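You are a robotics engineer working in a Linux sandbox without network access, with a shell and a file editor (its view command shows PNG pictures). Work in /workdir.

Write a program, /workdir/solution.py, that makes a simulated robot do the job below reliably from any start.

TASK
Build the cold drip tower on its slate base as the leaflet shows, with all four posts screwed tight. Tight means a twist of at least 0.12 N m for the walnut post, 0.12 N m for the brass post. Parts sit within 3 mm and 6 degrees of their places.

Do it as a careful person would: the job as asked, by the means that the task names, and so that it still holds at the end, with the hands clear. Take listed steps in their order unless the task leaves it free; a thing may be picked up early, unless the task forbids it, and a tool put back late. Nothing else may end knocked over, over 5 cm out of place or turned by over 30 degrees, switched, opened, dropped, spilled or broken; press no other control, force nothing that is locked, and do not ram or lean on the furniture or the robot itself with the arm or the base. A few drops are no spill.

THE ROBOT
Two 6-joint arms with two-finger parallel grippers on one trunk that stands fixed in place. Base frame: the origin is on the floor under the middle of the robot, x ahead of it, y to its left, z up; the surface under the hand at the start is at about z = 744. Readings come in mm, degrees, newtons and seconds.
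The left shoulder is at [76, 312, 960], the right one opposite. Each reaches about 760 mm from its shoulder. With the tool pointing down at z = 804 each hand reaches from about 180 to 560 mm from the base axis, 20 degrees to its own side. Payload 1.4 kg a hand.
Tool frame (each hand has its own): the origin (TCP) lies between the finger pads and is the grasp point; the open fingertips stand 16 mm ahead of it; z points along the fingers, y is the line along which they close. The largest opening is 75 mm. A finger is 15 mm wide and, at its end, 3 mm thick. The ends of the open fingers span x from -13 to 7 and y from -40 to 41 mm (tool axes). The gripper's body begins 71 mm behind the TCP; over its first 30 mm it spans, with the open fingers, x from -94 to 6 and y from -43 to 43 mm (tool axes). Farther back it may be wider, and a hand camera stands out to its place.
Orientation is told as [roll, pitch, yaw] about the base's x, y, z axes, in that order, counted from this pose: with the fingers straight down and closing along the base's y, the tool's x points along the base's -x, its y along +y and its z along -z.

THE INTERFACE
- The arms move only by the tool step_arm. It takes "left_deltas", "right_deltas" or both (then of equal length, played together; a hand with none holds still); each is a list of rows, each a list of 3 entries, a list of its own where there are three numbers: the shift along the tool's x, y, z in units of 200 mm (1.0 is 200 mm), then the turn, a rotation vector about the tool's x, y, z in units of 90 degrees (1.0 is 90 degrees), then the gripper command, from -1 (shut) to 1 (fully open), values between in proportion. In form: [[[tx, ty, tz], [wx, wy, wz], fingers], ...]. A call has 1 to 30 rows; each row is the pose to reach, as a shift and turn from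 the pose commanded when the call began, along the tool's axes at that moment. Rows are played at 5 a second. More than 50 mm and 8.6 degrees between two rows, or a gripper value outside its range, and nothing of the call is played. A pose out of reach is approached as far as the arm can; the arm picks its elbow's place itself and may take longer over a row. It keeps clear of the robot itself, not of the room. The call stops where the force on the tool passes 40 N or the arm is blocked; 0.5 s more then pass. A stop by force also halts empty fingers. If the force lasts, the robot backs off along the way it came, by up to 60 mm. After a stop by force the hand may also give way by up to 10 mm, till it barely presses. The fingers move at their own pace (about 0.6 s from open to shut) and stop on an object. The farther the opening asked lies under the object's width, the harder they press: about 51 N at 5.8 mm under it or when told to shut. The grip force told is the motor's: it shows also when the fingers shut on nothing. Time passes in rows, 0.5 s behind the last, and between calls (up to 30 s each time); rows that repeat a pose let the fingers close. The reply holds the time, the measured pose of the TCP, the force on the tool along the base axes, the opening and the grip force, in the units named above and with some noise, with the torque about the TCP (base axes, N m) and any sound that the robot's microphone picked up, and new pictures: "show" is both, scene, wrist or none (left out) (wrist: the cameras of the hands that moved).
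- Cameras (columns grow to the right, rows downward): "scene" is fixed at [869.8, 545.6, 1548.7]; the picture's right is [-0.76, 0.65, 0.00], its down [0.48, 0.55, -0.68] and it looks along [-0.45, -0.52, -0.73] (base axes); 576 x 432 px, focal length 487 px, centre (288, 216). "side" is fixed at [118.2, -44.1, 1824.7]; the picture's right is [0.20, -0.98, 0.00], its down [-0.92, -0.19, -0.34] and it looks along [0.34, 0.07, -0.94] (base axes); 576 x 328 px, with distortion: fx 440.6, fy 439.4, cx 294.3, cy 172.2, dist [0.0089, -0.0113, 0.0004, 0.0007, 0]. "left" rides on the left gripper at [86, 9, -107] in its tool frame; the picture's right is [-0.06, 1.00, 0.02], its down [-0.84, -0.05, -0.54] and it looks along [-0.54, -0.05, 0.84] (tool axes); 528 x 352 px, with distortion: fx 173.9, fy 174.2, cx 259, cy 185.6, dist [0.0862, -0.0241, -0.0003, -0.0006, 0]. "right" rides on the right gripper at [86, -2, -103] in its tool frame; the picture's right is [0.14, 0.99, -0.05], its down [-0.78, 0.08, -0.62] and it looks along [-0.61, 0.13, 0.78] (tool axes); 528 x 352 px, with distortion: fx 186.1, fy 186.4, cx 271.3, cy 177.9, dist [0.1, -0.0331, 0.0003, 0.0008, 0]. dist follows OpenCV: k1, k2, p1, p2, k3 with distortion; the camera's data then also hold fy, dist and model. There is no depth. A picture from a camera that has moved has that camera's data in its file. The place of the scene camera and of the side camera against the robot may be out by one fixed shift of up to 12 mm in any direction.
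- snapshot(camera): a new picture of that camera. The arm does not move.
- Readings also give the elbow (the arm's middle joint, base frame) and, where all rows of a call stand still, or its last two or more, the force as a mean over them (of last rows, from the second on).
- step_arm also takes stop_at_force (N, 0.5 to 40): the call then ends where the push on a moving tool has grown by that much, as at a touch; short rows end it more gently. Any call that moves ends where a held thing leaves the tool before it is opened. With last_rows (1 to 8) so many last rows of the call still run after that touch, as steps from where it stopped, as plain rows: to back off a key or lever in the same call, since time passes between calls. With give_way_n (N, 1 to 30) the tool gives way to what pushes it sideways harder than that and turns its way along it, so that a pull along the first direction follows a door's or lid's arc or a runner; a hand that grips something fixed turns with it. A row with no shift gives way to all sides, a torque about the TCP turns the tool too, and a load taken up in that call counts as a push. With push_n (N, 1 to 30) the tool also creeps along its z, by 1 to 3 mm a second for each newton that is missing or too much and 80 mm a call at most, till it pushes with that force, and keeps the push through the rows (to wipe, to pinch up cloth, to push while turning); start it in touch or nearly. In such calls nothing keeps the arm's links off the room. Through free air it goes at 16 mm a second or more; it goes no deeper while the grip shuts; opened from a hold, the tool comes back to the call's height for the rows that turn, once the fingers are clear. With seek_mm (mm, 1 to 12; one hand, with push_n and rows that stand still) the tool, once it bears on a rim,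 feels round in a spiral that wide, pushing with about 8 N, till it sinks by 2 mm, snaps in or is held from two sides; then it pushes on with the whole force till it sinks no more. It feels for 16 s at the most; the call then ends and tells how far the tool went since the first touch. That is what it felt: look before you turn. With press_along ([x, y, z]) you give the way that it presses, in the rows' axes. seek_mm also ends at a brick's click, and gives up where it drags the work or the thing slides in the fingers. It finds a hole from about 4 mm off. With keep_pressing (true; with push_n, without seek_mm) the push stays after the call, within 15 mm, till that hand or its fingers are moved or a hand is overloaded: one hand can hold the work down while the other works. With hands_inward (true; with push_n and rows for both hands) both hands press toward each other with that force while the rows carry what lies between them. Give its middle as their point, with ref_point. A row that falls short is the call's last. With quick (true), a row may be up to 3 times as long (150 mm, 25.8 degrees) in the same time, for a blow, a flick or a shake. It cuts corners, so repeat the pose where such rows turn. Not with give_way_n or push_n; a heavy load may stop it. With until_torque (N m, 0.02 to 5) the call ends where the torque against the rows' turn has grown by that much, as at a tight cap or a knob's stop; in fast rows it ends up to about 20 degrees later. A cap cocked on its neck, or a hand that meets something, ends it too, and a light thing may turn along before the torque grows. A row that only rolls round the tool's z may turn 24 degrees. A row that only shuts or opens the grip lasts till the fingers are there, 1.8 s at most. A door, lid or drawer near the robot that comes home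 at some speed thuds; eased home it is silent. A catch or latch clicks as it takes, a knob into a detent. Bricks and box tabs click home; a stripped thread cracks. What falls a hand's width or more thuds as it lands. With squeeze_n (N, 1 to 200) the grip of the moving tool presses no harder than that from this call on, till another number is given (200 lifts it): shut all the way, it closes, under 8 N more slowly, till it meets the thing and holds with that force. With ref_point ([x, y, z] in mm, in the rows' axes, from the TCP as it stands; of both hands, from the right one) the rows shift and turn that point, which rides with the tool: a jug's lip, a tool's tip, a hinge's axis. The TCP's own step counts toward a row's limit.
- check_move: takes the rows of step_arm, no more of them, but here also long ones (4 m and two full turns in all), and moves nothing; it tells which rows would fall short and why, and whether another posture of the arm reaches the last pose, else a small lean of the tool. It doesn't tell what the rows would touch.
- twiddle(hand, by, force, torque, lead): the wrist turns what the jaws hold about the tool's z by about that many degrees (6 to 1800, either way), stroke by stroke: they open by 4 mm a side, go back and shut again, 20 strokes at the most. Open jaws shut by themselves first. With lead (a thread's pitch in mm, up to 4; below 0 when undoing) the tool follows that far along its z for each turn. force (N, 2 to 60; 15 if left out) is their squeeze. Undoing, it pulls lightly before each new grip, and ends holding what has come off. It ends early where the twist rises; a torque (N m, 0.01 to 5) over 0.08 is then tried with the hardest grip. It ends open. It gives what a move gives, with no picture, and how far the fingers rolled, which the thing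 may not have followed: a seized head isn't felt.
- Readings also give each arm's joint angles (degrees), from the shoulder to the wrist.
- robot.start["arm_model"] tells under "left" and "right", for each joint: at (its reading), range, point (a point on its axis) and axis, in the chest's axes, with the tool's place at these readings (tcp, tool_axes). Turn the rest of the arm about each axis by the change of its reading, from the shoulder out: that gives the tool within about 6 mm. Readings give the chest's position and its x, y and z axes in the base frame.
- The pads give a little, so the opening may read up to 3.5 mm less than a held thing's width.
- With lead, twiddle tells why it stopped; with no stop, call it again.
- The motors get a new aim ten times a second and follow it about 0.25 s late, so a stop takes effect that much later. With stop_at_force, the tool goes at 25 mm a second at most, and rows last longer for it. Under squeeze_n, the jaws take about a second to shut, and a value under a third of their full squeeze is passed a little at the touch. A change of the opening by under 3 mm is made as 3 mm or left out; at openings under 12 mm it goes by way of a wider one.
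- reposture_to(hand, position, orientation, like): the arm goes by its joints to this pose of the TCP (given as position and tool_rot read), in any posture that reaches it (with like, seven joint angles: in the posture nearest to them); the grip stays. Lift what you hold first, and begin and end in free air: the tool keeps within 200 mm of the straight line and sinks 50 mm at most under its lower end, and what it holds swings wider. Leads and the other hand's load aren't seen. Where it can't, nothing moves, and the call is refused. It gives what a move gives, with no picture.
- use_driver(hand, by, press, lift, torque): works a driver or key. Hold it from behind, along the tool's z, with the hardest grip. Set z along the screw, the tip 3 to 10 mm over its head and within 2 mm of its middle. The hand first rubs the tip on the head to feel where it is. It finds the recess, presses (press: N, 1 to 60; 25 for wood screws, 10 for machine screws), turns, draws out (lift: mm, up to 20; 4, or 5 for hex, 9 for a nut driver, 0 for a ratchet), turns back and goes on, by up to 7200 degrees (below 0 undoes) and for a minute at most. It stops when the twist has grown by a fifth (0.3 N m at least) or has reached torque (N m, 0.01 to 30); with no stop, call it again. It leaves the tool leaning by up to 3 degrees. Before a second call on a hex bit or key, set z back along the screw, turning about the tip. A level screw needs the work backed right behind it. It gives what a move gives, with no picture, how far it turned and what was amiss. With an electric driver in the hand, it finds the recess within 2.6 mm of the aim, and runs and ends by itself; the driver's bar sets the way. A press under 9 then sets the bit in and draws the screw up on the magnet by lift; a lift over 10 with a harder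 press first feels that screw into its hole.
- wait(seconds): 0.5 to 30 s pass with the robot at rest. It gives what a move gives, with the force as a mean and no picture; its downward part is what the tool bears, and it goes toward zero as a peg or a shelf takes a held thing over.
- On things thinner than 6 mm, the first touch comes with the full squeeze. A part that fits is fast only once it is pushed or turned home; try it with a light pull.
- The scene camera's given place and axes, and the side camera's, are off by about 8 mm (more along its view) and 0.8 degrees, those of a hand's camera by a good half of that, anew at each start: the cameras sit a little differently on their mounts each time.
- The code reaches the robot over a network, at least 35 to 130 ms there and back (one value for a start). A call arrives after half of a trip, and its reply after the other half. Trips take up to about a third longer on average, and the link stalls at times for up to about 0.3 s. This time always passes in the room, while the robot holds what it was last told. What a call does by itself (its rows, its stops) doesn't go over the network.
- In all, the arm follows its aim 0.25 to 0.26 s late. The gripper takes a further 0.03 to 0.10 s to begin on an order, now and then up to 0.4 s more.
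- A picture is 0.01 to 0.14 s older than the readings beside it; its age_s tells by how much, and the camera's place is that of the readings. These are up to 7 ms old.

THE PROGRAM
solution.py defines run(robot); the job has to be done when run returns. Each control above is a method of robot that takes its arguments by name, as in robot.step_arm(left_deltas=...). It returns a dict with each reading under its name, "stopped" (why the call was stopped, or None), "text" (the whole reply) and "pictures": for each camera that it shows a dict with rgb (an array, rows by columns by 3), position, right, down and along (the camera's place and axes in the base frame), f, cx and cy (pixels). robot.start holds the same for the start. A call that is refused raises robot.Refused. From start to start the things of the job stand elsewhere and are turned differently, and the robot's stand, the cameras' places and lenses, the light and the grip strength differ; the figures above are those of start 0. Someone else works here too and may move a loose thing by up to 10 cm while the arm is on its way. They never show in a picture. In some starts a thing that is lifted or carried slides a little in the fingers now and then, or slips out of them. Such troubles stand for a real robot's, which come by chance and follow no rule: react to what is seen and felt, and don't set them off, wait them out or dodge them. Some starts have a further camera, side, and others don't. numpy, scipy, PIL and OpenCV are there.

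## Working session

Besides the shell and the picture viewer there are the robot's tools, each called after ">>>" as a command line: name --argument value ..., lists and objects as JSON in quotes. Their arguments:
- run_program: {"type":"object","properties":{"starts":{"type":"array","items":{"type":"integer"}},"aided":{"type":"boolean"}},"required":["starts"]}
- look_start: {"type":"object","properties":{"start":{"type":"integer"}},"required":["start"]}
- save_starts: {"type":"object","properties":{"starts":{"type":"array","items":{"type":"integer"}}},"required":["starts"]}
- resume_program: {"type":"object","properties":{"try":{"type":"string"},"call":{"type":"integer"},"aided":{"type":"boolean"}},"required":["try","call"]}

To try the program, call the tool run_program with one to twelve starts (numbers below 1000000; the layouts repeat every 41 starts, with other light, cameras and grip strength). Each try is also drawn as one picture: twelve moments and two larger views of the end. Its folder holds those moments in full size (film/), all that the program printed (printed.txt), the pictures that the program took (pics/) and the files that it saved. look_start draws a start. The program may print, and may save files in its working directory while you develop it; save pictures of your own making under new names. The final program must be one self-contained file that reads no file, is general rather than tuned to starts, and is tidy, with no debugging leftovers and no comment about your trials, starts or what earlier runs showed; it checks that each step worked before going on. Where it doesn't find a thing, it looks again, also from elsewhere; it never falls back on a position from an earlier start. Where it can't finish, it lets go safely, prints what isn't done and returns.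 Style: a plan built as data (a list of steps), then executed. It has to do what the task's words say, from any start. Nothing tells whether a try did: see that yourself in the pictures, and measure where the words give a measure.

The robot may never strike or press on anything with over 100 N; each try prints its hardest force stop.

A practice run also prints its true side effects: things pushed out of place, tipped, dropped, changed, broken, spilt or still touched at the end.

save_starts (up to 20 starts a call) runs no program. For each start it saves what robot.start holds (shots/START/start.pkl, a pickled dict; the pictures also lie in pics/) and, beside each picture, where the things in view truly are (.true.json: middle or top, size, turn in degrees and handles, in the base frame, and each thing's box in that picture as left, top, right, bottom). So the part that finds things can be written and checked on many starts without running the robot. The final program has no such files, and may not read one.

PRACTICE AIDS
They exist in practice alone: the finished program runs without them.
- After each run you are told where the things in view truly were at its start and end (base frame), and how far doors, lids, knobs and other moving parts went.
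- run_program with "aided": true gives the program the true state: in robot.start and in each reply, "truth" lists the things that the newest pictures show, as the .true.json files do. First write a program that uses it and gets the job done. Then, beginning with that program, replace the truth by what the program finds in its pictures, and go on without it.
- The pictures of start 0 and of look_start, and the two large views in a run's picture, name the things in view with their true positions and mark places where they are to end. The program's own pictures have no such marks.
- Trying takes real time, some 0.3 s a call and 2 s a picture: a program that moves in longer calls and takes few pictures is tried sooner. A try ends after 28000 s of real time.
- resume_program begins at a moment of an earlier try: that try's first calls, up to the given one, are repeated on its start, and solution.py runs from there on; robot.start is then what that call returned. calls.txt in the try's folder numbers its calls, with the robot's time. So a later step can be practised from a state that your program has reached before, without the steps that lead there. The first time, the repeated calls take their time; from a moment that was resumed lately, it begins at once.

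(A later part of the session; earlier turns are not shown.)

>>> run_program --starts '[43,52,69,81,87,94,101,103,104,108,85,98]' --aided true

```text
start 43: the program did not end by itself; ended at 73 s after 82 calls; force stops 0; side effects: none; picture: runs/020_start43/film.png
truly, at the start (base frame, mm): slate tower base middle [391.0, -4.0, 760.0], turned -78.0 degrees; cork coaster middle [215.0, -215.0, 759.0], turned -39.0 degrees; glass server middle [305.0, -218.0, 789.0], turned 122.0 degrees; long deck middle [233.0, 120.0, 765.0], turned 46.0 degrees; short deck middle [360.0, 175.0, 760.0], turned 97.0 degrees; black seat ring middle [248.0, 237.0, 762.0], turned -145.0 degrees; brass finial middle [339.0, 275.0, 767.0], turned -162.0 degrees; black seat ring middle [363.0, 338.0, 762.0], turned -100.0 degrees; brass finial middle [411.0, 358.0, 767.0], turned -120.0 degrees; amber grounds glass middle [383.0, -232.0, 787.0], turned -89.0 degrees; white filter middle [202.0, -305.0, 774.0], turned -153.0 degrees; drip spreader middle [297.0, -319.0, 762.0], turned -7.0 degrees; blue water glass middle [403.0, -297.0, 793.0], turned -97.0 degrees; drip nozzle middle [333.0, -418.0, 792.0], turned -94.0 degrees; walnut cover middle [237.0, -393.0, 767.0], turned 61.0 degrees; walnut post middle [464.0, 226.0, 807.0], turned 57.0 degrees
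truly, at the end (base frame, mm): slate tower base middle [391.0, -4.0, 760.0], turned -78.0 degrees; cork coaster middle [215.0, -215.0, 759.0], turned -39.0 degrees; glass server middle [305.0, -218.0, 789.0], turned 122.0 degrees; long deck middle [233.0, 120.0, 765.0], turned 46.0 degrees; short deck middle [360.0, 175.0, 760.0], turned 97.0 degrees; black seat ring middle [248.0, 237.0, 762.0], turned -145.0 degrees; brass finial middle [339.0, 275.0, 767.0], turned -162.0 degrees; black seat ring middle [363.0, 338.0, 762.0], turned -100.0 degrees; brass finial middle [411.0, 358.0, 767.0], turned -120.0 degrees; amber grounds glass middle [383.0, -232.0, 787.0], turned -89.0 degrees; white filter middle [202.0, -305.0, 774.0], turned -153.0 degrees; drip spreader middle [297.0, -319.0, 762.0], turned -7.0 degrees; blue water glass middle [403.0, -297.0, 793.0], turned -97.0 degrees; drip nozzle middle [333.0, -418.0, 792.0], turned -94.0 degrees; walnut cover middle [237.0, -393.0, 767.0], turned 61.0 degrees; walnut post middle [464.0, 226.0, 807.0], turned 57.0 degrees

start 52: the program did not end by itself; ended at 77 s after 82 calls; force stops 0; side effects: none; picture: runs/020_start52/film.png
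truly, at the start (base frame, mm): slate tower base middle [376.0, 96.0, 751.0], turned 92.0 degrees; cork coaster middle [328.0, 456.0, 750.0], turned 128.0 degrees; glass server middle [517.0, 385.0, 783.0], turned 110.0 degrees; long deck middle [349.0, -230.0, 758.0], turned 91.0 degrees; short deck middle [462.0, -249.0, 752.0], turned 103.0 degrees; black seat ring middle [344.0, -68.0, 754.0], turned -116.0 degrees; brass finial middle [357.0, -113.0, 759.0], turned -99.0 degrees; black seat ring middle [471.0, -123.0, 754.0], turned -50.0 degrees; brass finial middle [586.0, -82.0, 759.0], turned -21.0 degrees; amber grounds glass middle [409.0, 446.0, 780.0], turned -7.0 degrees; white filter middle [332.0, 381.0, 767.0], turned -50.0 degrees; drip spreader middle [431.0, 371.0, 753.0], turned -132.0 degrees; blue water glass middle [537.0, 469.0, 788.0], turned 121.0 degrees; drip nozzle middle [561.0, 254.0, 787.0], turned 159.0 degrees; walnut cover middle [300.0, 240.0, 759.0], turned 14.0 degrees; walnut post middle [553.0, -285.0, 802.0], turned -144.0 degrees
truly, at the end (base frame, mm): slate tower base middle [376.0, 96.0, 751.0], turned 92.0 degrees; cork coaster middle [328.0, 456.0, 750.0], turned 128.0 degrees; glass server middle [517.0, 385.0, 783.0], turned 110.0 degrees; long deck middle [349.0, -230.0, 758.0], turned 91.0 degrees; short deck middle [462.0, -249.0, 752.0], turned 103.0 degrees; black seat ring middle [344.0, -68.0, 754.0], turned -116.0 degrees; brass finial middle [357.0, -113.0, 759.0], turned -99.0 degrees; black seat ring middle [471.0, -123.0, 754.0], turned -50.0 degrees; brass finial middle [586.0, -82.0, 759.0], turned -21.0 degrees; amber grounds glass middle [409.0, 446.0, 780.0], turned -7.0 degrees; white filter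 middle [332.0, 381.0, 767.0], turned -50.0 degrees; drip spreader middle [431.0, 371.0, 753.0], turned -132.0 degrees; blue water glass middle [537.0, 469.0, 788.0], turned 121.0 degrees; drip nozzle middle [561.0, 254.0, 787.0], turned 159.0 degrees; walnut cover middle [300.0, 240.0, 759.0], turned 14.0 degrees; walnut post middle [553.0, -285.0, 802.0], turned -144.0 degrees

start 69: the program ran to its end; ended at 2998 s after 2120 calls; force stops 0; side effects: none; picture: runs/020_start69/film.png
truly, at the start (base frame, mm): slate tower base middle [416.0, -78.0, 763.0], turned 97.0 degrees; cork coaster middle [323.0, -223.0, 762.0], turned 80.0 degrees; glass server middle [522.0, -215.0, 791.0], turned -43.0 degrees; long deck middle [222.0, 78.0, 765.0], turned 97.0 degrees; short deck middle [466.0, 83.0, 763.0], turned 2.0 degrees; black seat ring middle [258.0, 318.0, 765.0], turned -134.0 degrees; brass finial middle [391.0, 250.0, 770.0], turned -115.0 degrees; black seat ring middle [274.0, 242.0, 765.0], turned -153.0 degrees; brass finial middle [352.0, 279.0, 770.0], turned 111.0 degrees; amber grounds glass middle [427.0, -220.0, 789.0], turned -5.0 degrees; white filter middle [357.0, -300.0, 777.0], turned -64.0 degrees; drip spreader middle [453.0, -301.0, 765.0], turned 154.0 degrees; blue water glass middle [529.0, -306.0, 795.0], turned -4.0 degrees; drip nozzle middle [328.0, -457.0, 785.0], turned 124.0 degrees; walnut cover middle [433.0, -401.0, 770.0], turned -95.0 degrees; walnut post middle [451.0, 179.0, 809.0], turned -118.0 degrees
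truly, at the end (base frame, mm): slate tower base middle [415.0, -77.0, 763.0], turned 98.0 degrees; cork coaster middle [416.0, -78.0, 771.0], turned -154.0 degrees; glass server middle [416.0, -78.0, 809.0], turned -5.0 degrees; long deck middle [415.0, -77.0, 869.0], turned 98.0 degrees; short deck middle [415.0, -77.0, 970.0], turned 98.0 degrees; black seat ring middle [414.0, -77.0, 976.0], turned 114.0 degrees; brass finial middle [421.0, -124.0, 988.0], turned -108.0 degrees; black seat ring middle [414.0, -78.0, 870.0], turned 158.0 degrees; brass finial middle [409.0, -30.0, 988.0], turned 108.0 degrees; amber grounds glass middle [414.0, -78.0, 895.0], turned 63.0 degrees; white filter middle [414.0, -78.0, 902.0], turned 5.0 degrees; drip spreader middle [414.0, -79.0, 928.0], turned -148.0 degrees; blue water glass middle [413.0, -77.0, 1008.0], turned 24.0 degrees; drip nozzle middle [413.0, -77.0, 1000.0], turned -156.0 degrees; walnut cover middle [413.0, -77.0, 1053.0], turned -47.0 degrees; walnut post middle [406.0, -10.0, 818.0], turned 126.0 degrees

start 81: the program did not end by itself; ended at 71 s after 82 calls; force stops 0; side effects: none; picture: runs/020_start81/film.png
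truly, at the start (base frame, mm): slate tower base middle [446.0, 39.0, 762.0], turned 170.0 degrees; cork coaster middle [312.0, 436.0, 760.0], turned 147.0 degrees; glass server middle [490.0, 420.0, 793.0], turned -129.0 degrees; long deck middle [337.0, -259.0, 768.0], turned 92.0 degrees; short deck middle [428.0, -264.0, 762.0], turned 82.0 degrees; black seat ring middle [320.0, -102.0, 764.0], turned -110.0 degrees; brass finial middle [459.0, -94.0, 769.0], turned -48.0 degrees; black seat ring middle [407.0, -138.0, 764.0], turned -36.0 degrees; brass finial middle [471.0, -162.0, 769.0], turned -87.0 degrees; amber grounds glass middle [402.0, 463.0, 791.0], turned 9.0 degrees; white filter middle [312.0, 323.0, 778.0], turned 59.0 degrees; drip spreader middle [394.0, 318.0, 764.0], turned -100.0 degrees; blue water glass middle [479.0, 338.0, 798.0], turned -78.0 degrees; drip nozzle middle [552.0, 233.0, 797.0], turned 93.0 degrees; walnut cover middle [448.0, 268.0, 770.0], turned 33.0 degrees; walnut post middle [535.0, -121.0, 813.0], turned 180.0 degrees
truly, at the end (base frame, mm): slate tower base middle [446.0, 39.0, 762.0], turned 170.0 degrees; cork coaster middle [312.0, 436.0, 760.0], turned 147.0 degrees; glass server middle [490.0, 420.0, 793.0], turned -129.0 degrees; long deck middle [337.0, -259.0, 768.0], turned 92.0 degrees; short deck middle [428.0, -264.0, 762.0], turned 82.0 degrees; black seat ring middle [320.0, -102.0, 764.0], turned -110.0 degrees; brass finial middle [459.0, -94.0, 769.0], turned -48.0 degrees; black seat ring middle [407.0, -138.0, 764.0], turned -36.0 degrees; brass finial middle [471.0, -162.0, 769.0], turned -87.0 degrees; amber grounds glass middle [402.0, 463.0, 791.0], turned 9.0 degrees; white filter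 middle [312.0, 323.0, 778.0], turned 59.0 degrees; drip spreader middle [394.0, 318.0, 764.0], turned -100.0 degrees; blue water glass middle [479.0, 338.0, 798.0], turned -78.0 degrees; drip nozzle middle [552.0, 233.0, 797.0], turned 93.0 degrees; walnut cover middle [448.0, 268.0, 770.0], turned 33.0 degrees; walnut post middle [535.0, -121.0, 813.0], turned 180.0 degrees

start 87: the program did not end by itself; ended at 73 s after 82 calls; force stops 0; side effects: none; picture: runs/020_start87/film.png
truly, at the start (base frame, mm): slate tower base middle [414.0, 50.0, 762.0], turned 18.0 degrees; cork coaster middle [345.0, -157.0, 761.0], turned -89.0 degrees; glass server middle [499.0, -153.0, 790.0], turned 158.0 degrees; long deck middle [352.0, 248.0, 767.0], turned -93.0 degrees; short deck middle [427.0, 248.0, 762.0], turned 93.0 degrees; black seat ring middle [406.0, 399.0, 764.0], turned 85.0 degrees; brass finial middle [570.0, 364.0, 759.0], turned -175.0 degrees; black seat ring middle [486.0, 414.0, 764.0], turned -136.0 degrees; brass finial middle [323.0, 363.0, 769.0], turned -79.0 degrees; amber grounds glass middle [537.0, -288.0, 788.0], turned -92.0 degrees; white filter middle [310.0, -249.0, 776.0], turned -104.0 degrees; drip spreader middle [403.0, -263.0, 763.0], turned 65.0 degrees; blue water glass middle [408.0, -181.0, 794.0], turned 36.0 degrees; drip nozzle middle [468.0, -344.0, 793.0], turned 20.0 degrees; walnut cover middle [425.0, -398.0, 761.0], turned -5.0 degrees; walnut post middle [538.0, 377.0, 807.0], turned -107.0 degrees
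truly, at the end (base frame, mm): slate tower base middle [414.0, 50.0, 762.0], turned 18.0 degrees; cork coaster middle [345.0, -157.0, 761.0], turned -89.0 degrees; glass server middle [499.0, -153.0, 790.0], turned 158.0 degrees; long deck middle [352.0, 248.0, 767.0], turned -93.0 degrees; short deck middle [427.0, 248.0, 762.0], turned 93.0 degrees; black seat ring middle [406.0, 399.0, 764.0], turned 85.0 degrees; brass finial middle [570.0, 364.0, 759.0], turned -175.0 degrees; black seat ring middle [486.0, 414.0, 764.0], turned -136.0 degrees; brass finial middle [323.0, 363.0, 769.0], turned -79.0 degrees; amber grounds glass middle [537.0, -288.0, 788.0], turned -92.0 degrees; white filter middle [310.0, -249.0, 776.0], turned -104.0 degrees; drip spreader middle [403.0, -263.0, 763.0], turned 65.0 degrees; blue water glass middle [408.0, -181.0, 794.0], turned 36.0 degrees; drip nozzle middle [468.0, -344.0, 793.0], turned 20.0 degrees; walnut cover middle [425.0, -398.0, 761.0], turned -5.0 degrees; walnut post middle [538.0, 377.0, 807.0], turned -107.0 degrees

start 94: the program did not end by itself; ended at 76 s after 82 calls; force stops 0; side effects: none; picture: runs/020_start94/film.png
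truly, at the start (base frame, mm): slate tower base middle [394.0, -76.0, 751.0], turned -15.0 degrees; cork coaster middle [312.0, -226.0, 750.0], turned -25.0 degrees; glass server middle [524.0, -227.0, 781.0], turned -155.0 degrees; long deck middle [330.0, 144.0, 757.0], turned -97.0 degrees; short deck middle [442.0, 128.0, 752.0], turned -50.0 degrees; black seat ring middle [336.0, 377.0, 744.0], turned -115.0 degrees; brass finial middle [396.0, 276.0, 759.0], turned -119.0 degrees; black seat ring middle [469.0, 315.0, 754.0], turned 82.0 degrees; brass finial middle [419.0, 245.0, 759.0], turned 91.0 degrees; amber grounds glass middle [390.0, -240.0, 779.0], turned 138.0 degrees; white filter middle [289.0, -321.0, 766.0], turned 37.0 degrees; drip spreader middle [396.0, -309.0, 753.0], turned -106.0 degrees; blue water glass middle [475.0, -335.0, 786.0], turned 101.0 degrees; drip nozzle middle [406.0, -407.0, 785.0], turned 150.0 degrees; walnut cover middle [274.0, -394.0, 759.0], turned 172.0 degrees; walnut post middle [507.0, 244.0, 800.0], turned 174.0 degrees
truly, at the end (base frame, mm): slate tower base middle [394.0, -76.0, 751.0], turned -15.0 degrees; cork coaster middle [312.0, -226.0, 750.0], turned -25.0 degrees; glass server middle [524.0, -227.0, 781.0], turned -155.0 degrees; long deck middle [330.0, 144.0, 757.0], turned -97.0 degrees; short deck middle [442.0, 128.0, 752.0], turned -50.0 degrees; black seat ring middle [336.0, 377.0, 744.0], turned -115.0 degrees; brass finial middle [396.0, 276.0, 759.0], turned -119.0 degrees; black seat ring middle [469.0, 315.0, 754.0], turned 82.0 degrees; brass finial middle [419.0, 245.0, 759.0], turned 91.0 degrees; amber grounds glass middle [390.0, -240.0, 779.0], turned 138.0 degrees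; white filter middle [289.0, -321.0, 766.0], turned 37.0 degrees; drip spreader middle [396.0, -309.0, 753.0], turned -106.0 degrees; blue water glass middle [475.0, -335.0, 786.0], turned 101.0 degrees; drip nozzle middle [406.0, -407.0, 785.0], turned 150.0 degrees; walnut cover middle [274.0, -394.0, 759.0], turned 172.0 degrees; walnut post middle [507.0, 244.0, 800.0], turned 174.0 degrees

start 101: the program ran to its end; ended at 3503 s after 2299 calls; force stops 0; side effects: none; picture: runs/020_start101/film.png
truly, at the start (base frame, mm): slate tower base middle [472.0, 28.0, 755.0], turned -29.0 degrees; cork coaster middle [318.0, -144.0, 754.0], turned 176.0 degrees; glass server middle [524.0, -130.0, 785.0], turned -138.0 degrees; long deck middle [329.0, 260.0, 761.0], turned 85.0 degrees; short deck middle [426.0, 227.0, 756.0], turned 74.0 degrees; black seat ring middle [325.0, 436.0, 758.0], turned -1.0 degrees; brass finial middle [408.0, 323.0, 762.0], turned -152.0 degrees; black seat ring middle [386.0, 400.0, 758.0], turned -12.0 degrees; brass finial middle [481.0, 302.0, 762.0], turned -97.0 degrees; amber grounds glass middle [401.0, -141.0, 783.0], turned 166.0 degrees; white filter middle [318.0, -210.0, 770.0], turned 169.0 degrees; drip spreader middle [388.0, -235.0, 757.0], turned -103.0 degrees; blue water glass middle [456.0, -236.0, 790.0], turned -59.0 degrees; drip nozzle middle [514.0, -348.0, 789.0], turned -135.0 degrees; walnut cover middle [398.0, -361.0, 763.0], turned -21.0 degrees; walnut post middle [551.0, 320.0, 804.0], turned -78.0 degrees
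truly, at the end (base frame, mm): slate tower base middle [471.0, 27.0, 755.0], turned -29.0 degrees; cork coaster middle [472.0, 27.0, 764.0], turned -175.0 degrees; glass server middle [470.0, 28.0, 805.0], turned -116.0 degrees; long deck middle [471.0, 27.0, 870.0], turned 150.0 degrees; short deck middle [471.0, 27.0, 978.0], turned 151.0 degrees; black seat ring middle [470.0, 27.0, 985.0], turned -86.0 degrees; brass finial middle [402.0, 323.0, 762.0], turned -152.0 degrees; black seat ring middle [470.0, 27.0, 870.0], turned -61.0 degrees; brass finial middle [454.0, 311.0, 762.0], turned -103.0 degrees; amber grounds glass middle [470.0, 26.0, 898.0], turned -160.0 degrees; white filter middle [470.0, 27.0, 906.0], turned -151.0 degrees; drip spreader middle [470.0, 27.0, 935.0], turned -106.0 degrees; blue water glass middle [470.0, 26.0, 1019.0], turned -95.0 degrees; drip nozzle middle [470.0, 26.0, 1010.0], turned -89.0 degrees; walnut cover middle [469.0, 26.0, 1067.0], turned -22.0 degrees; walnut post middle [407.0, 63.0, 815.0], turned -91.0 degrees
STOPPED first finial the fingers did not get round the brass finial

start 103: the program ran to its end; ended at 3248 s after 2305 calls; force stops 0; side effects: none; picture: runs/020_start103/film.png
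truly, at the start (base frame, mm): slate tower base middle [496.0, 119.0, 746.0], turned -92.0 degrees; cork coaster middle [343.0, -93.0, 745.0], turned 36.0 degrees; glass server middle [455.0, -90.0, 774.0], turned 35.0 degrees; long deck middle [294.0, 361.0, 752.0], turned 5.0 degrees; short deck middle [323.0, 165.0, 737.0], turned 30.0 degrees; black seat ring middle [265.0, 480.0, 748.0], turned 98.0 degrees; brass finial middle [308.0, 520.0, 743.0], turned 68.0 degrees; black seat ring middle [417.0, 505.0, 748.0], turned 128.0 degrees; brass finial middle [313.0, 448.0, 753.0], turned -161.0 degrees; amber grounds glass middle [513.0, -61.0, 772.0], turned 54.0 degrees; white filter middle [366.0, -180.0, 760.0], turned 171.0 degrees; drip spreader middle [445.0, -171.0, 748.0], turned 9.0 degrees; blue water glass middle [568.0, -152.0, 779.0], turned 48.0 degrees; drip nozzle middle [331.0, -280.0, 768.0], turned 51.0 degrees; walnut cover middle [496.0, -241.0, 753.0], turned -54.0 degrees; walnut post middle [466.0, 346.0, 792.0], turned -131.0 degrees
truly, at the end (base frame, mm): slate tower base middle [495.0, 120.0, 746.0], turned -93.0 degrees; cork coaster middle [495.0, 120.0, 754.0], turned 72.0 degrees; glass server middle [495.0, 119.0, 792.0], turned 71.0 degrees; long deck middle [494.0, 120.0, 853.0], turned 87.0 degrees; short deck middle [494.0, 119.0, 955.0], turned 87.0 degrees; black seat ring middle [494.0, 119.0, 960.0], turned 87.0 degrees; brass finial middle [496.0, 168.0, 972.0], turned -75.0 degrees; black seat ring middle [494.0, 121.0, 853.0], turned 58.0 degrees; brass finial middle [492.0, 72.0, 972.0], turned 146.0 degrees; amber grounds glass middle [494.0, 121.0, 879.0], turned 6.0 degrees; white filter middle [494.0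, 121.0, 885.0], turned -144.0 degrees; drip spreader middle [495.0, 121.0, 912.0], turned -21.0 degrees; blue water glass middle [493.0, 118.0, 993.0], turned 65.0 degrees; drip nozzle middle [493.0, 118.0, 984.0], turned 39.0 degrees; walnut cover middle [494.0, 117.0, 1037.0], turned -22.0 degrees; walnut post middle [491.0, 51.0, 802.0], turned -65.0 degrees

start 104: the program did not end by itself; ended at 71 s after 82 calls; force stops 0; side effects: none; picture: runs/020_start104/film.png
truly, at the start (base frame, mm): slate tower base middle [441.0, -36.0, 761.0], turned -10.0 degrees; cork coaster middle [247.0, -181.0, 760.0], turned 79.0 degrees; glass server middle [451.0, -182.0, 793.0], turned -124.0 degrees; long deck middle [297.0, 236.0, 768.0], turned 85.0 degrees; short deck middle [390.0, 229.0, 762.0], turned 85.0 degrees; black seat ring middle [301.0, 400.0, 764.0], turned -27.0 degrees; brass finial middle [401.0, 328.0, 769.0], turned 123.0 degrees; black seat ring middle [382.0, 412.0, 764.0], turned -44.0 degrees; brass finial middle [537.0, 253.0, 769.0], turned -124.0 degrees; amber grounds glass middle [361.0, -190.0, 791.0], turned -40.0 degrees; white filter middle [244.0, -270.0, 777.0], turned -87.0 degrees; drip spreader middle [312.0, -271.0, 763.0], turned 151.0 degrees; blue water glass middle [428.0, -305.0, 798.0], turned 111.0 degrees; drip nozzle middle [335.0, -321.0, 797.0], turned -168.0 degrees; walnut cover middle [222.0, -355.0, 769.0], turned -98.0 degrees; walnut post middle [484.0, 188.0, 813.0], turned 143.0 degrees
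truly, at the end (base frame, mm): slate tower base middle [441.0, -36.0, 761.0], turned -10.0 degrees; cork coaster middle [247.0, -181.0, 760.0], turned 79.0 degrees; glass server middle [451.0, -182.0, 793.0], turned -124.0 degrees; long deck middle [297.0, 236.0, 768.0], turned 85.0 degrees; short deck middle [390.0, 229.0, 762.0], turned 85.0 degrees; black seat ring middle [301.0, 400.0, 764.0], turned -27.0 degrees; brass finial middle [401.0, 328.0, 769.0], turned 123.0 degrees; black seat ring middle [382.0, 412.0, 764.0], turned -44.0 degrees; brass finial middle [537.0, 253.0, 769.0], turned -124.0 degrees; amber grounds glass middle [361.0, -190.0, 791.0], turned -40.0 degrees; white filter middle [244.0, -270.0, 777.0], turned -87.0 degrees; drip spreader middle [312.0, -271.0, 763.0], turned 151.0 degrees; blue water glass middle [428.0, -305.0, 798.0], turned 111.0 degrees; drip nozzle middle [335.0, -321.0, 797.0], turned -168.0 degrees; walnut cover middle [222.0, -355.0, 769.0], turned -98.0 degrees; walnut post middle [484.0, 188.0, 813.0], turned 143.0 degrees

start 108: the program ran to its end; ended at 2805 s after 1924 calls; force stops 0; side effects: none; picture: runs/020_start108/film.png
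truly, at the start (base frame, mm): slate tower base middle [429.0, -21.0, 759.0], turned 143.0 degrees; cork coaster middle [326.0, -203.0, 758.0], turned -49.0 degrees; glass server middle [516.0, -321.0, 790.0], turned -148.0 degrees; long deck middle [344.0, 209.0, 765.0], turned 90.0 degrees; short deck middle [446.0, 187.0, 759.0], turned -104.0 degrees; black seat ring middle [321.0, 372.0, 761.0], turned -25.0 degrees; brass finial middle [414.0, 287.0, 766.0], turned 154.0 degrees; black seat ring middle [441.0, 383.0, 761.0], turned 55.0 degrees; brass finial middle [488.0, 300.0, 766.0], turned 105.0 degrees; amber grounds glass middle [425.0, -181.0, 788.0], turned 145.0 degrees; white filter middle [333.0, -312.0, 775.0], turned 38.0 degrees; drip spreader middle [424.0, -278.0, 761.0], turned 97.0 degrees; blue water glass middle [523.0, -208.0, 795.0], turned -28.0 degrees; drip nozzle middle [392.0, -380.0, 794.0], turned 139.0 degrees; walnut cover middle [338.0, -393.0, 767.0], turned 151.0 degrees; walnut post middle [526.0, 351.0, 809.0], turned -141.0 degrees
truly, at the end (base frame, mm): slate tower base middle [429.0, -20.0, 759.0], turned 143.0 degrees; cork coaster middle [429.0, -20.0, 768.0], turned -38.0 degrees; glass server middle [428.0, -20.0, 810.0], turned -165.0 degrees; long deck middle [429.0, -20.0, 876.0], turned 143.0 degrees; short deck middle [429.0, -21.0, 988.0], turned -37.0 degrees; black seat ring middle [429.0, -21.0, 995.0], turned -143.0 degrees; brass finial middle [471.0, -52.0, 1008.0], turned 136.0 degrees; black seat ring middle [429.0, -21.0, 877.0], turned -41.0 degrees; brass finial middle [387.0, 11.0, 1008.0], turned 69.0 degrees; amber grounds glass middle [428.0, -22.0, 905.0], turned 107.0 degrees; white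 filter middle [429.0, -21.0, 911.0], turned 120.0 degrees; drip spreader middle [428.0, -23.0, 942.0], turned 77.0 degrees; blue water glass middle [429.0, -22.0, 1030.0], turned 7.0 degrees; drip nozzle middle [428.0, -22.0, 1021.0], turned -167.0 degrees; walnut cover middle [429.0, -22.0, 1080.0], turned 155.0 degrees; walnut post middle [489.0, -66.0, 820.0], turned 102.0 degrees

start 85: the program ran to its end; ended at 3121 s after 2179 calls; force stops 0; side effects: none; picture: runs/020_start85/film.png
truly, at the start (base frame, mm): slate tower base middle [492.0, -71.0, 755.0], turned 10.0 degrees; cork coaster middle [394.0, -276.0, 754.0], turned 63.0 degrees; glass server middle [592.0, -285.0, 786.0], turned 132.0 degrees; long deck middle [402.0, 170.0, 762.0], turned 98.0 degrees; short deck middle [517.0, 113.0, 756.0], turned -98.0 degrees; black seat ring middle [441.0, 336.0, 758.0], turned 124.0 degrees; brass finial middle [511.0, 210.0, 763.0], turned 131.0 degrees; black seat ring middle [556.0, 298.0, 758.0], turned -86.0 degrees; brass finial middle [518.0, 270.0, 763.0], turned -17.0 degrees; amber grounds glass middle [505.0, -270.0, 784.0], turned -89.0 degrees; white filter middle [361.0, -358.0, 771.0], turned 139.0 degrees; drip spreader middle [479.0, -336.0, 758.0], turned 23.0 degrees; blue water glass middle [548.0, -397.0, 791.0], turned -37.0 degrees; drip nozzle middle [356.0, -424.0, 790.0], turned 31.0 degrees; walnut cover middle [579.0, -517.0, 763.0], turned 160.0 degrees; walnut post middle [620.0, 262.0, 805.0], turned -60.0 degrees
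truly, at the end (base frame, mm): slate tower base middle [491.0, -70.0, 755.0], turned 10.0 degrees; cork coaster middle [492.0, -70.0, 765.0], turned 174.0 degrees; glass server middle [490.0, -70.0, 806.0], turned 160.0 degrees; long deck middle [491.0, -70.0, 872.0], turned 10.0 degrees; short deck middle [491.0, -70.0, 982.0], turned 10.0 degrees; black seat ring middle [490.0, -70.0, 989.0], turned 70.0 degrees; brass finial middle [542.0, -60.0, 1002.0], turned 48.0 degrees; black seat ring middle [491.0, -70.0, 872.0], turned -125.0 degrees; brass finial middle [440.0, -79.0, 1002.0], turned -57.0 degrees; amber grounds glass middle [491.0, -71.0, 900.0], turned -77.0 degrees; white filter middle [491.0, -71.0, 906.0], turned 171.0 degrees; drip spreader middle [491.0, -71.0, 936.0], turned 62.0 degrees; blue water glass middle [490.0, -71.0, 1024.0], turned 5.0 degrees; drip nozzle middle [490.0, -71.0, 1014.0], turned 100.0 degrees; walnut cover middle [490.0, -71.0, 1073.0], turned -126.0 degrees; walnut post middle [418.0, -84.0, 816.0], turned 67.0 degrees

start 98: the program ran to its end; ended at 2149 s after 1558 calls; force stops 0; side effects: none; picture: runs/020_start98/film.png
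truly, at the start (base frame, mm): slate tower base middle [541.0, 116.0, 761.0], turned 49.0 degrees; cork coaster middle [410.0, -46.0, 760.0], turned 174.0 degrees; glass server middle [562.0, -58.0, 789.0], turned 113.0 degrees; long deck middle [357.0, 348.0, 767.0], turned 84.0 degrees; short deck middle [445.0, 322.0, 762.0], turned -87.0 degrees; black seat ring middle [310.0, 527.0, 754.0], turned -85.0 degrees; brass finial middle [510.0, 486.0, 768.0], turned -81.0 degrees; black seat ring middle [448.0, 488.0, 763.0], turned -67.0 degrees; brass finial middle [573.0, 525.0, 759.0], turned 72.0 degrees; amber grounds glass middle [475.0, -60.0, 787.0], turned 48.0 degrees; white filter middle [395.0, -151.0, 775.0], turned 123.0 degrees; drip spreader middle [502.0, -125.0, 763.0], turned -99.0 degrees; blue water glass middle [635.0, -136.0, 784.0], turned 154.0 degrees; drip nozzle middle [625.0, -272.0, 783.0], turned 144.0 degrees; walnut cover middle [471.0, -236.0, 768.0], turned -115.0 degrees; walnut post middle [529.0, 298.0, 806.0], turned -67.0 degrees
truly, at the end (base frame, mm): slate tower base middle [539.0, 118.0, 761.0], turned 50.0 degrees; cork coaster middle [540.0, 118.0, 769.0], turned -166.0 degrees; glass server middle [540.0, 118.0, 806.0], turned 108.0 degrees; long deck middle [540.0, 118.0, 866.0], turned 50.0 degrees; short deck middle [445.0, 322.0, 762.0], turned -87.0 degrees; black seat ring middle [310.0, 527.0, 754.0], turned -85.0 degrees; brass finial middle [510.0, 486.0, 768.0], turned -81.0 degrees; black seat ring middle [540.0, 117.0, 866.0], turned -101.0 degrees; brass finial middle [573.0, 525.0, 759.0], turned 72.0 degrees; amber grounds glass middle [541.0, 117.0, 892.0], turned 109.0 degrees; white filter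 middle [541.0, 118.0, 899.0], turned 144.0 degrees; drip spreader middle [502.0, -126.0, 763.0], turned -99.0 degrees; blue water glass middle [635.0, -136.0, 784.0], turned 154.0 degrees; drip nozzle middle [625.0, -272.0, 783.0], turned 144.0 degrees; walnut cover middle [471.0, -237.0, 768.0], turned -115.0 degrees; walnut post middle [496.0, 66.0, 816.0], turned -18.0 degrees
STOPPED drip spreader no hand can take the drip spreader to its place
```

```bash
cd /workdir; ls -la runs/020_start43 | head -20; cat runs/020_start43/printed.txt | head; tail -3 runs/020_start43/calls.txt; dmesg 2>/dev/null | tail -5; for s in 69 101 103 108 85 98; do echo == $s; grep -E "scale|FAIL|CRASH|STOP|END|SEEK|EXAMINE" runs/020_start$s/say.txt | cut -c1-140; done
```

```text
total 1748
drwxr-xr-x  4 agent agent    4096 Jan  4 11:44 .
drwxr-xr-x 59 agent agent    4096 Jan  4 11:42 ..
-rw-r--r--  1 agent agent    1594 Jan  1  1970 calls.txt
drwxr-xr-x  2 agent agent    4096 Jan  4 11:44 film
-rw-r--r--  1 agent agent 1627474 Jan  1  1970 film.png
drwxr-xr-x  2 agent agent    4096 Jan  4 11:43 pics
-rw-r--r--  1 agent agent       0 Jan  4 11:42 printed.txt
-rw-r--r--  1 agent agent    1719 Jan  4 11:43 say.txt
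-rw-r--r--  1 agent agent  134634 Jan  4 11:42 solution.py
80 69.1 s check_move
81 72.7 s step_arm
82 72.8 s snapshot
== 69
[82 73s] scale 0.933 22
[328 470s] EXAMINE walnut_post
[534 785s] EXAMINE walnut_post
[595 865s] EXAMINE glass_server
[906 1268s] EXAMINE brass_post
[1154 1590s] EXAMINE brass_post
[1374 1910s] FAILED the white filter did not go into its place in carry_out>bring>put
[1381 1919s] FAILED the amber glass is not seen where it should be in carry_out>bring>put>arrive>expect
[1401 1951s] SEEK ['slate base'] [419.59 -79.46 749.21] -> []
[1478 2072s] EXAMINE white_filter
[1484 2082s] FAILED the white filter does not sit in its place in carry_out>bring
[1513 2130s] FAILED the amber glass is not seen where it should be in carry_out>bring>put>arrive>expect
[1535 2172s] SEEK ['slate base'] [418.55 -79.18 749.87] -> []
[1538 2178s] FAILED the amber glass is not seen where it should be in carry_out>bring>put>arrive>expect
[1556 2208s] SEEK ['slate base'] [417.48 -77.99 749.81] -> []
[1685 2395s] FAILED the short deck cannot be put down the way it is held in carry_out>bring>put
[1687 2397s] FAILED the short deck cannot be put down the way it is held in carry_out>bring>put
[2018 2850s] FAILED no free way was found for the right arm in carry_out>bring>put>arrive>go
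[2120 2998s] END real 4245 cpu 268
== 101
[82 71s] scale 1.021 22
[121 153s] EXAMINE cork_coaster
[127 166s] FAILED the cork coaster does not sit in its place in carry_out>bring
[376 474s] EXAMINE walnut_post
[560 748s] EXAMINE walnut_post
[633 842s] EXAMINE glass_server
[912 1200s] EXAMINE brass_post
[1146 1496s] EXAMINE brass_post
[1175 1539s] SEEK ['brass finial'] [373.84 398.73 757.91] -> [('brass_finial', array([397., 320., 751.]), 0)]
[1395 1869s] EXAMINE white_filter
[1398 1874s] FAILED the white filter does not sit in its place in carry_out>bring
[1423 1911s] FAILED the fingers did not close on the white filter in carry_out>bring>pick
[1454 1952s] FAILED the amber glass is not seen where it should be in carry_out>bring>put>arrive>expect
[1474 1987s] SEEK ['slate base'] [458.31  23.85 741.44] -> []
[1477 1993s] FAILED the amber glass is not seen where it should be in carry_out>bring>put>arrive>expect
[1495 2021s] SEEK ['slate base'] [457.39  23.37 741.46] -> []
[1498 2026s] FAILED the amber glass is not seen where it should be in carry_out>bring>put>arrive>expect
[1518 2056s] SEEK ['slate base'] [457.07  23.39 741.42] -> []
[1683 2291s] FAILED the left arm was stopped: stopped in row 6 (left hand): the held thing left the tool; the commanded pose is now the meas
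[1706 2323s] SEEK ['short deck'] [414.92 223.31 781.55] -> [('short_deck', array([413., 224., 751.]), 0)]
[1766 2409s] EXAMINE short_deck
[1858 2540s] FAILED the right arm was stopped: stopped in row 5 (right hand): the held thing left the tool; the commanded pose is now the me
[1901 2603s] SEEK ['blue glass'] [ 504.5  -194.15  910.99] -> [('blue_glass', array([ 457., -231.,  751.]), 0)]
[2089 2893s] FAILED the fingers did not get round the brass finial in carry_out>bring>pick
[2112 2969s] FAILED the fingers did not get round the brass finial in carry_out>bring>pick
[2135 3047s] FAILED the fingers did not get round the brass finial in carry_out>bring>pick
[2158 3120s] FAILED the fingers did not get round the brass finial in carry_out>bring>pick
[2183 3200s] FAILED the fingers did not get round the brass finial in carry_out>bring>pick
[2206 3261s] SEEK ['brass finial'] [469.98 298.73 763.4 ] -> [('brass_finial', array([540., 390., 750.]), 94)]
[2224 3308s] FAILED the fingers did not get round the brass finial in carry_out>bring>pick
[2247 3369s] FAILED the fingers did not get round the brass finial in carry_out>bring>pick
[2270 3434s] FAILED the fingers did not get round the brass finial in carry_out>bring>pick
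[2293 3495s] STOPPED the fingers did not get round the brass finial
[2299 3503s] END real 4696 cpu 568
== 103
[82 73s] scale 0.945 22
[407 628s] EXAMINE walnut_post
[413 642s] FAILED the first walnut post did not come tight in carry_out>screw
[472 717s] EXAMINE walnut_post
[485 733s] FAILED the right arm was stopped: out of reach in carry_out>bring>choose>inspect>park>go>travel>move
[685 1008s] EXAMINE walnut_post
[1040 1480s] EXAMINE brass_post
[1444 2030s] EXAMINE brass_post
[1450 2040s] FAILED the second brass post did not come tight in carry_out>screw
[1494 2082s] EXAMINE brass_post
[1965 2766s] FAILED the fingers did not get round the blue glass in carry_out>bring>pick
[2124 2979s] FAILED a move of the right arm is out of reach in carry_out>bring>put>arrive>watch_way>watch>travel>move>_rows
[2305 3248s] END real 4289 cpu 193
== 108
[82 79s] scale 1.041 22
[224 308s] FAILED the walnut post did not go into its place in carry_out>bring>put
[460 636s] EXAMINE walnut_post
[650 928s] EXAMINE walnut_post
[658 943s] FAILED no free way was found for the left arm in carry_out>bring>choose>inspect>park>go
[731 1045s] EXAMINE glass_server
[1008 1433s] EXAMINE brass_post
[1241 1760s] EXAMINE brass_post
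[1924 2805s] END real 3681 cpu 242
== 85
[82 76s] scale 1.024 22
[101 135s] SEEK ['drip spreader'] [ 388.95 -273.46  754.2 ] -> [('drip_spreader', array([ 472., -331.,  750.]), 0)]
[410 549s] EXAMINE walnut_post
[619 876s] EXAMINE walnut_post
[645 919s] SEEK ['amber glass'] [ 586.44 -282.99  783.61] -> [('amber_glass', array([ 474., -318.,  767.]), 75)]
[1009 1411s] EXAMINE brass_post
[1276 1789s] EXAMINE brass_post
[1364 1918s] SEEK ['amber glass'] [ 502.58 -301.63  775.01] -> [('amber_glass', array([ 501., -266.,  749.]), 0)]
[1553 2193s] EXAMINE drip_spreader
[1559 2204s] FAILED the drip spreader is not seen where it should be in carry_out>bring>examine>expect
[1941 2770s] FAILED a move of the right arm is out of reach in carry_out>bring>put>arrive>go>travel>move>_rows
[1976 2817s] FAILED a move of the right arm is out of reach in carry_out>bring>put>arrive>go>travel>move>_rows
[2059 2945s] EXAMINE brass_finial
[2065 2953s] FAILED the first finial does not sit in its place in carry_out>bring
[2179 3121s] END real 4473 cpu 283
== 98
[82 74s] scale 0.928 22
[354 463s] EXAMINE walnut_post
[561 744s] EXAMINE walnut_post
[884 1178s] EXAMINE brass_post
[1106 1470s] EXAMINE brass_post
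[1200 1617s] SEEK ['drip spreader'] [472.72 -58.33 786.58] -> [('drip_spreader', array([ 504., -123.,  757.]), 0)]
[1285 1748s] FAILED no free way was found for the left arm in carry_out>bring>put>arrive>go
[1379 1906s] SEEK ['blue glass', 'drip spreader'] [ 496.79 -121.88  763.7 ] -> [('blue_glass', array([ 636., -132.,  748.]), 0)]
[1443 1986s] SEEK ['drip spreader'] None -> [('drip_spreader', array([713., 263., 761.]), 39)]
[1459 2009s] FAILED the drip spreader is not seen where it should be in carry_out>bring>pick>expect
[1487 2051s] FAILED the fingers did not close on the drip spreader in carry_out>bring>pick
[1513 2091s] FAILED the fingers did not close on the drip spreader in carry_out>bring>pick
[1538 2123s] SEEK ['drip spreader'] [710.79 260.85 772.03] -> [('drip_spreader', array([732., 248., 756.]), 42)]
[1541 2129s] FAILED no hand can take the drip spreader to its place in carry_out>bring>pick
[1544 2131s] FAILED no hand can take the drip spreader to its place in carry_out>bring>pick
[1547 2134s] FAILED no hand can take the drip spreader to its place in carry_out>bring>pick
[1550 2137s] FAILED no hand can take the drip spreader to its place in carry_out>bring>pick
[1553 2140s] FAILED no hand can take the drip spreader to its place in carry_out>bring>pick
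[1556 2143s] STOPPED no hand can take the drip spreader to its place
[1558 2149s] END real 2653 cpu 140
```

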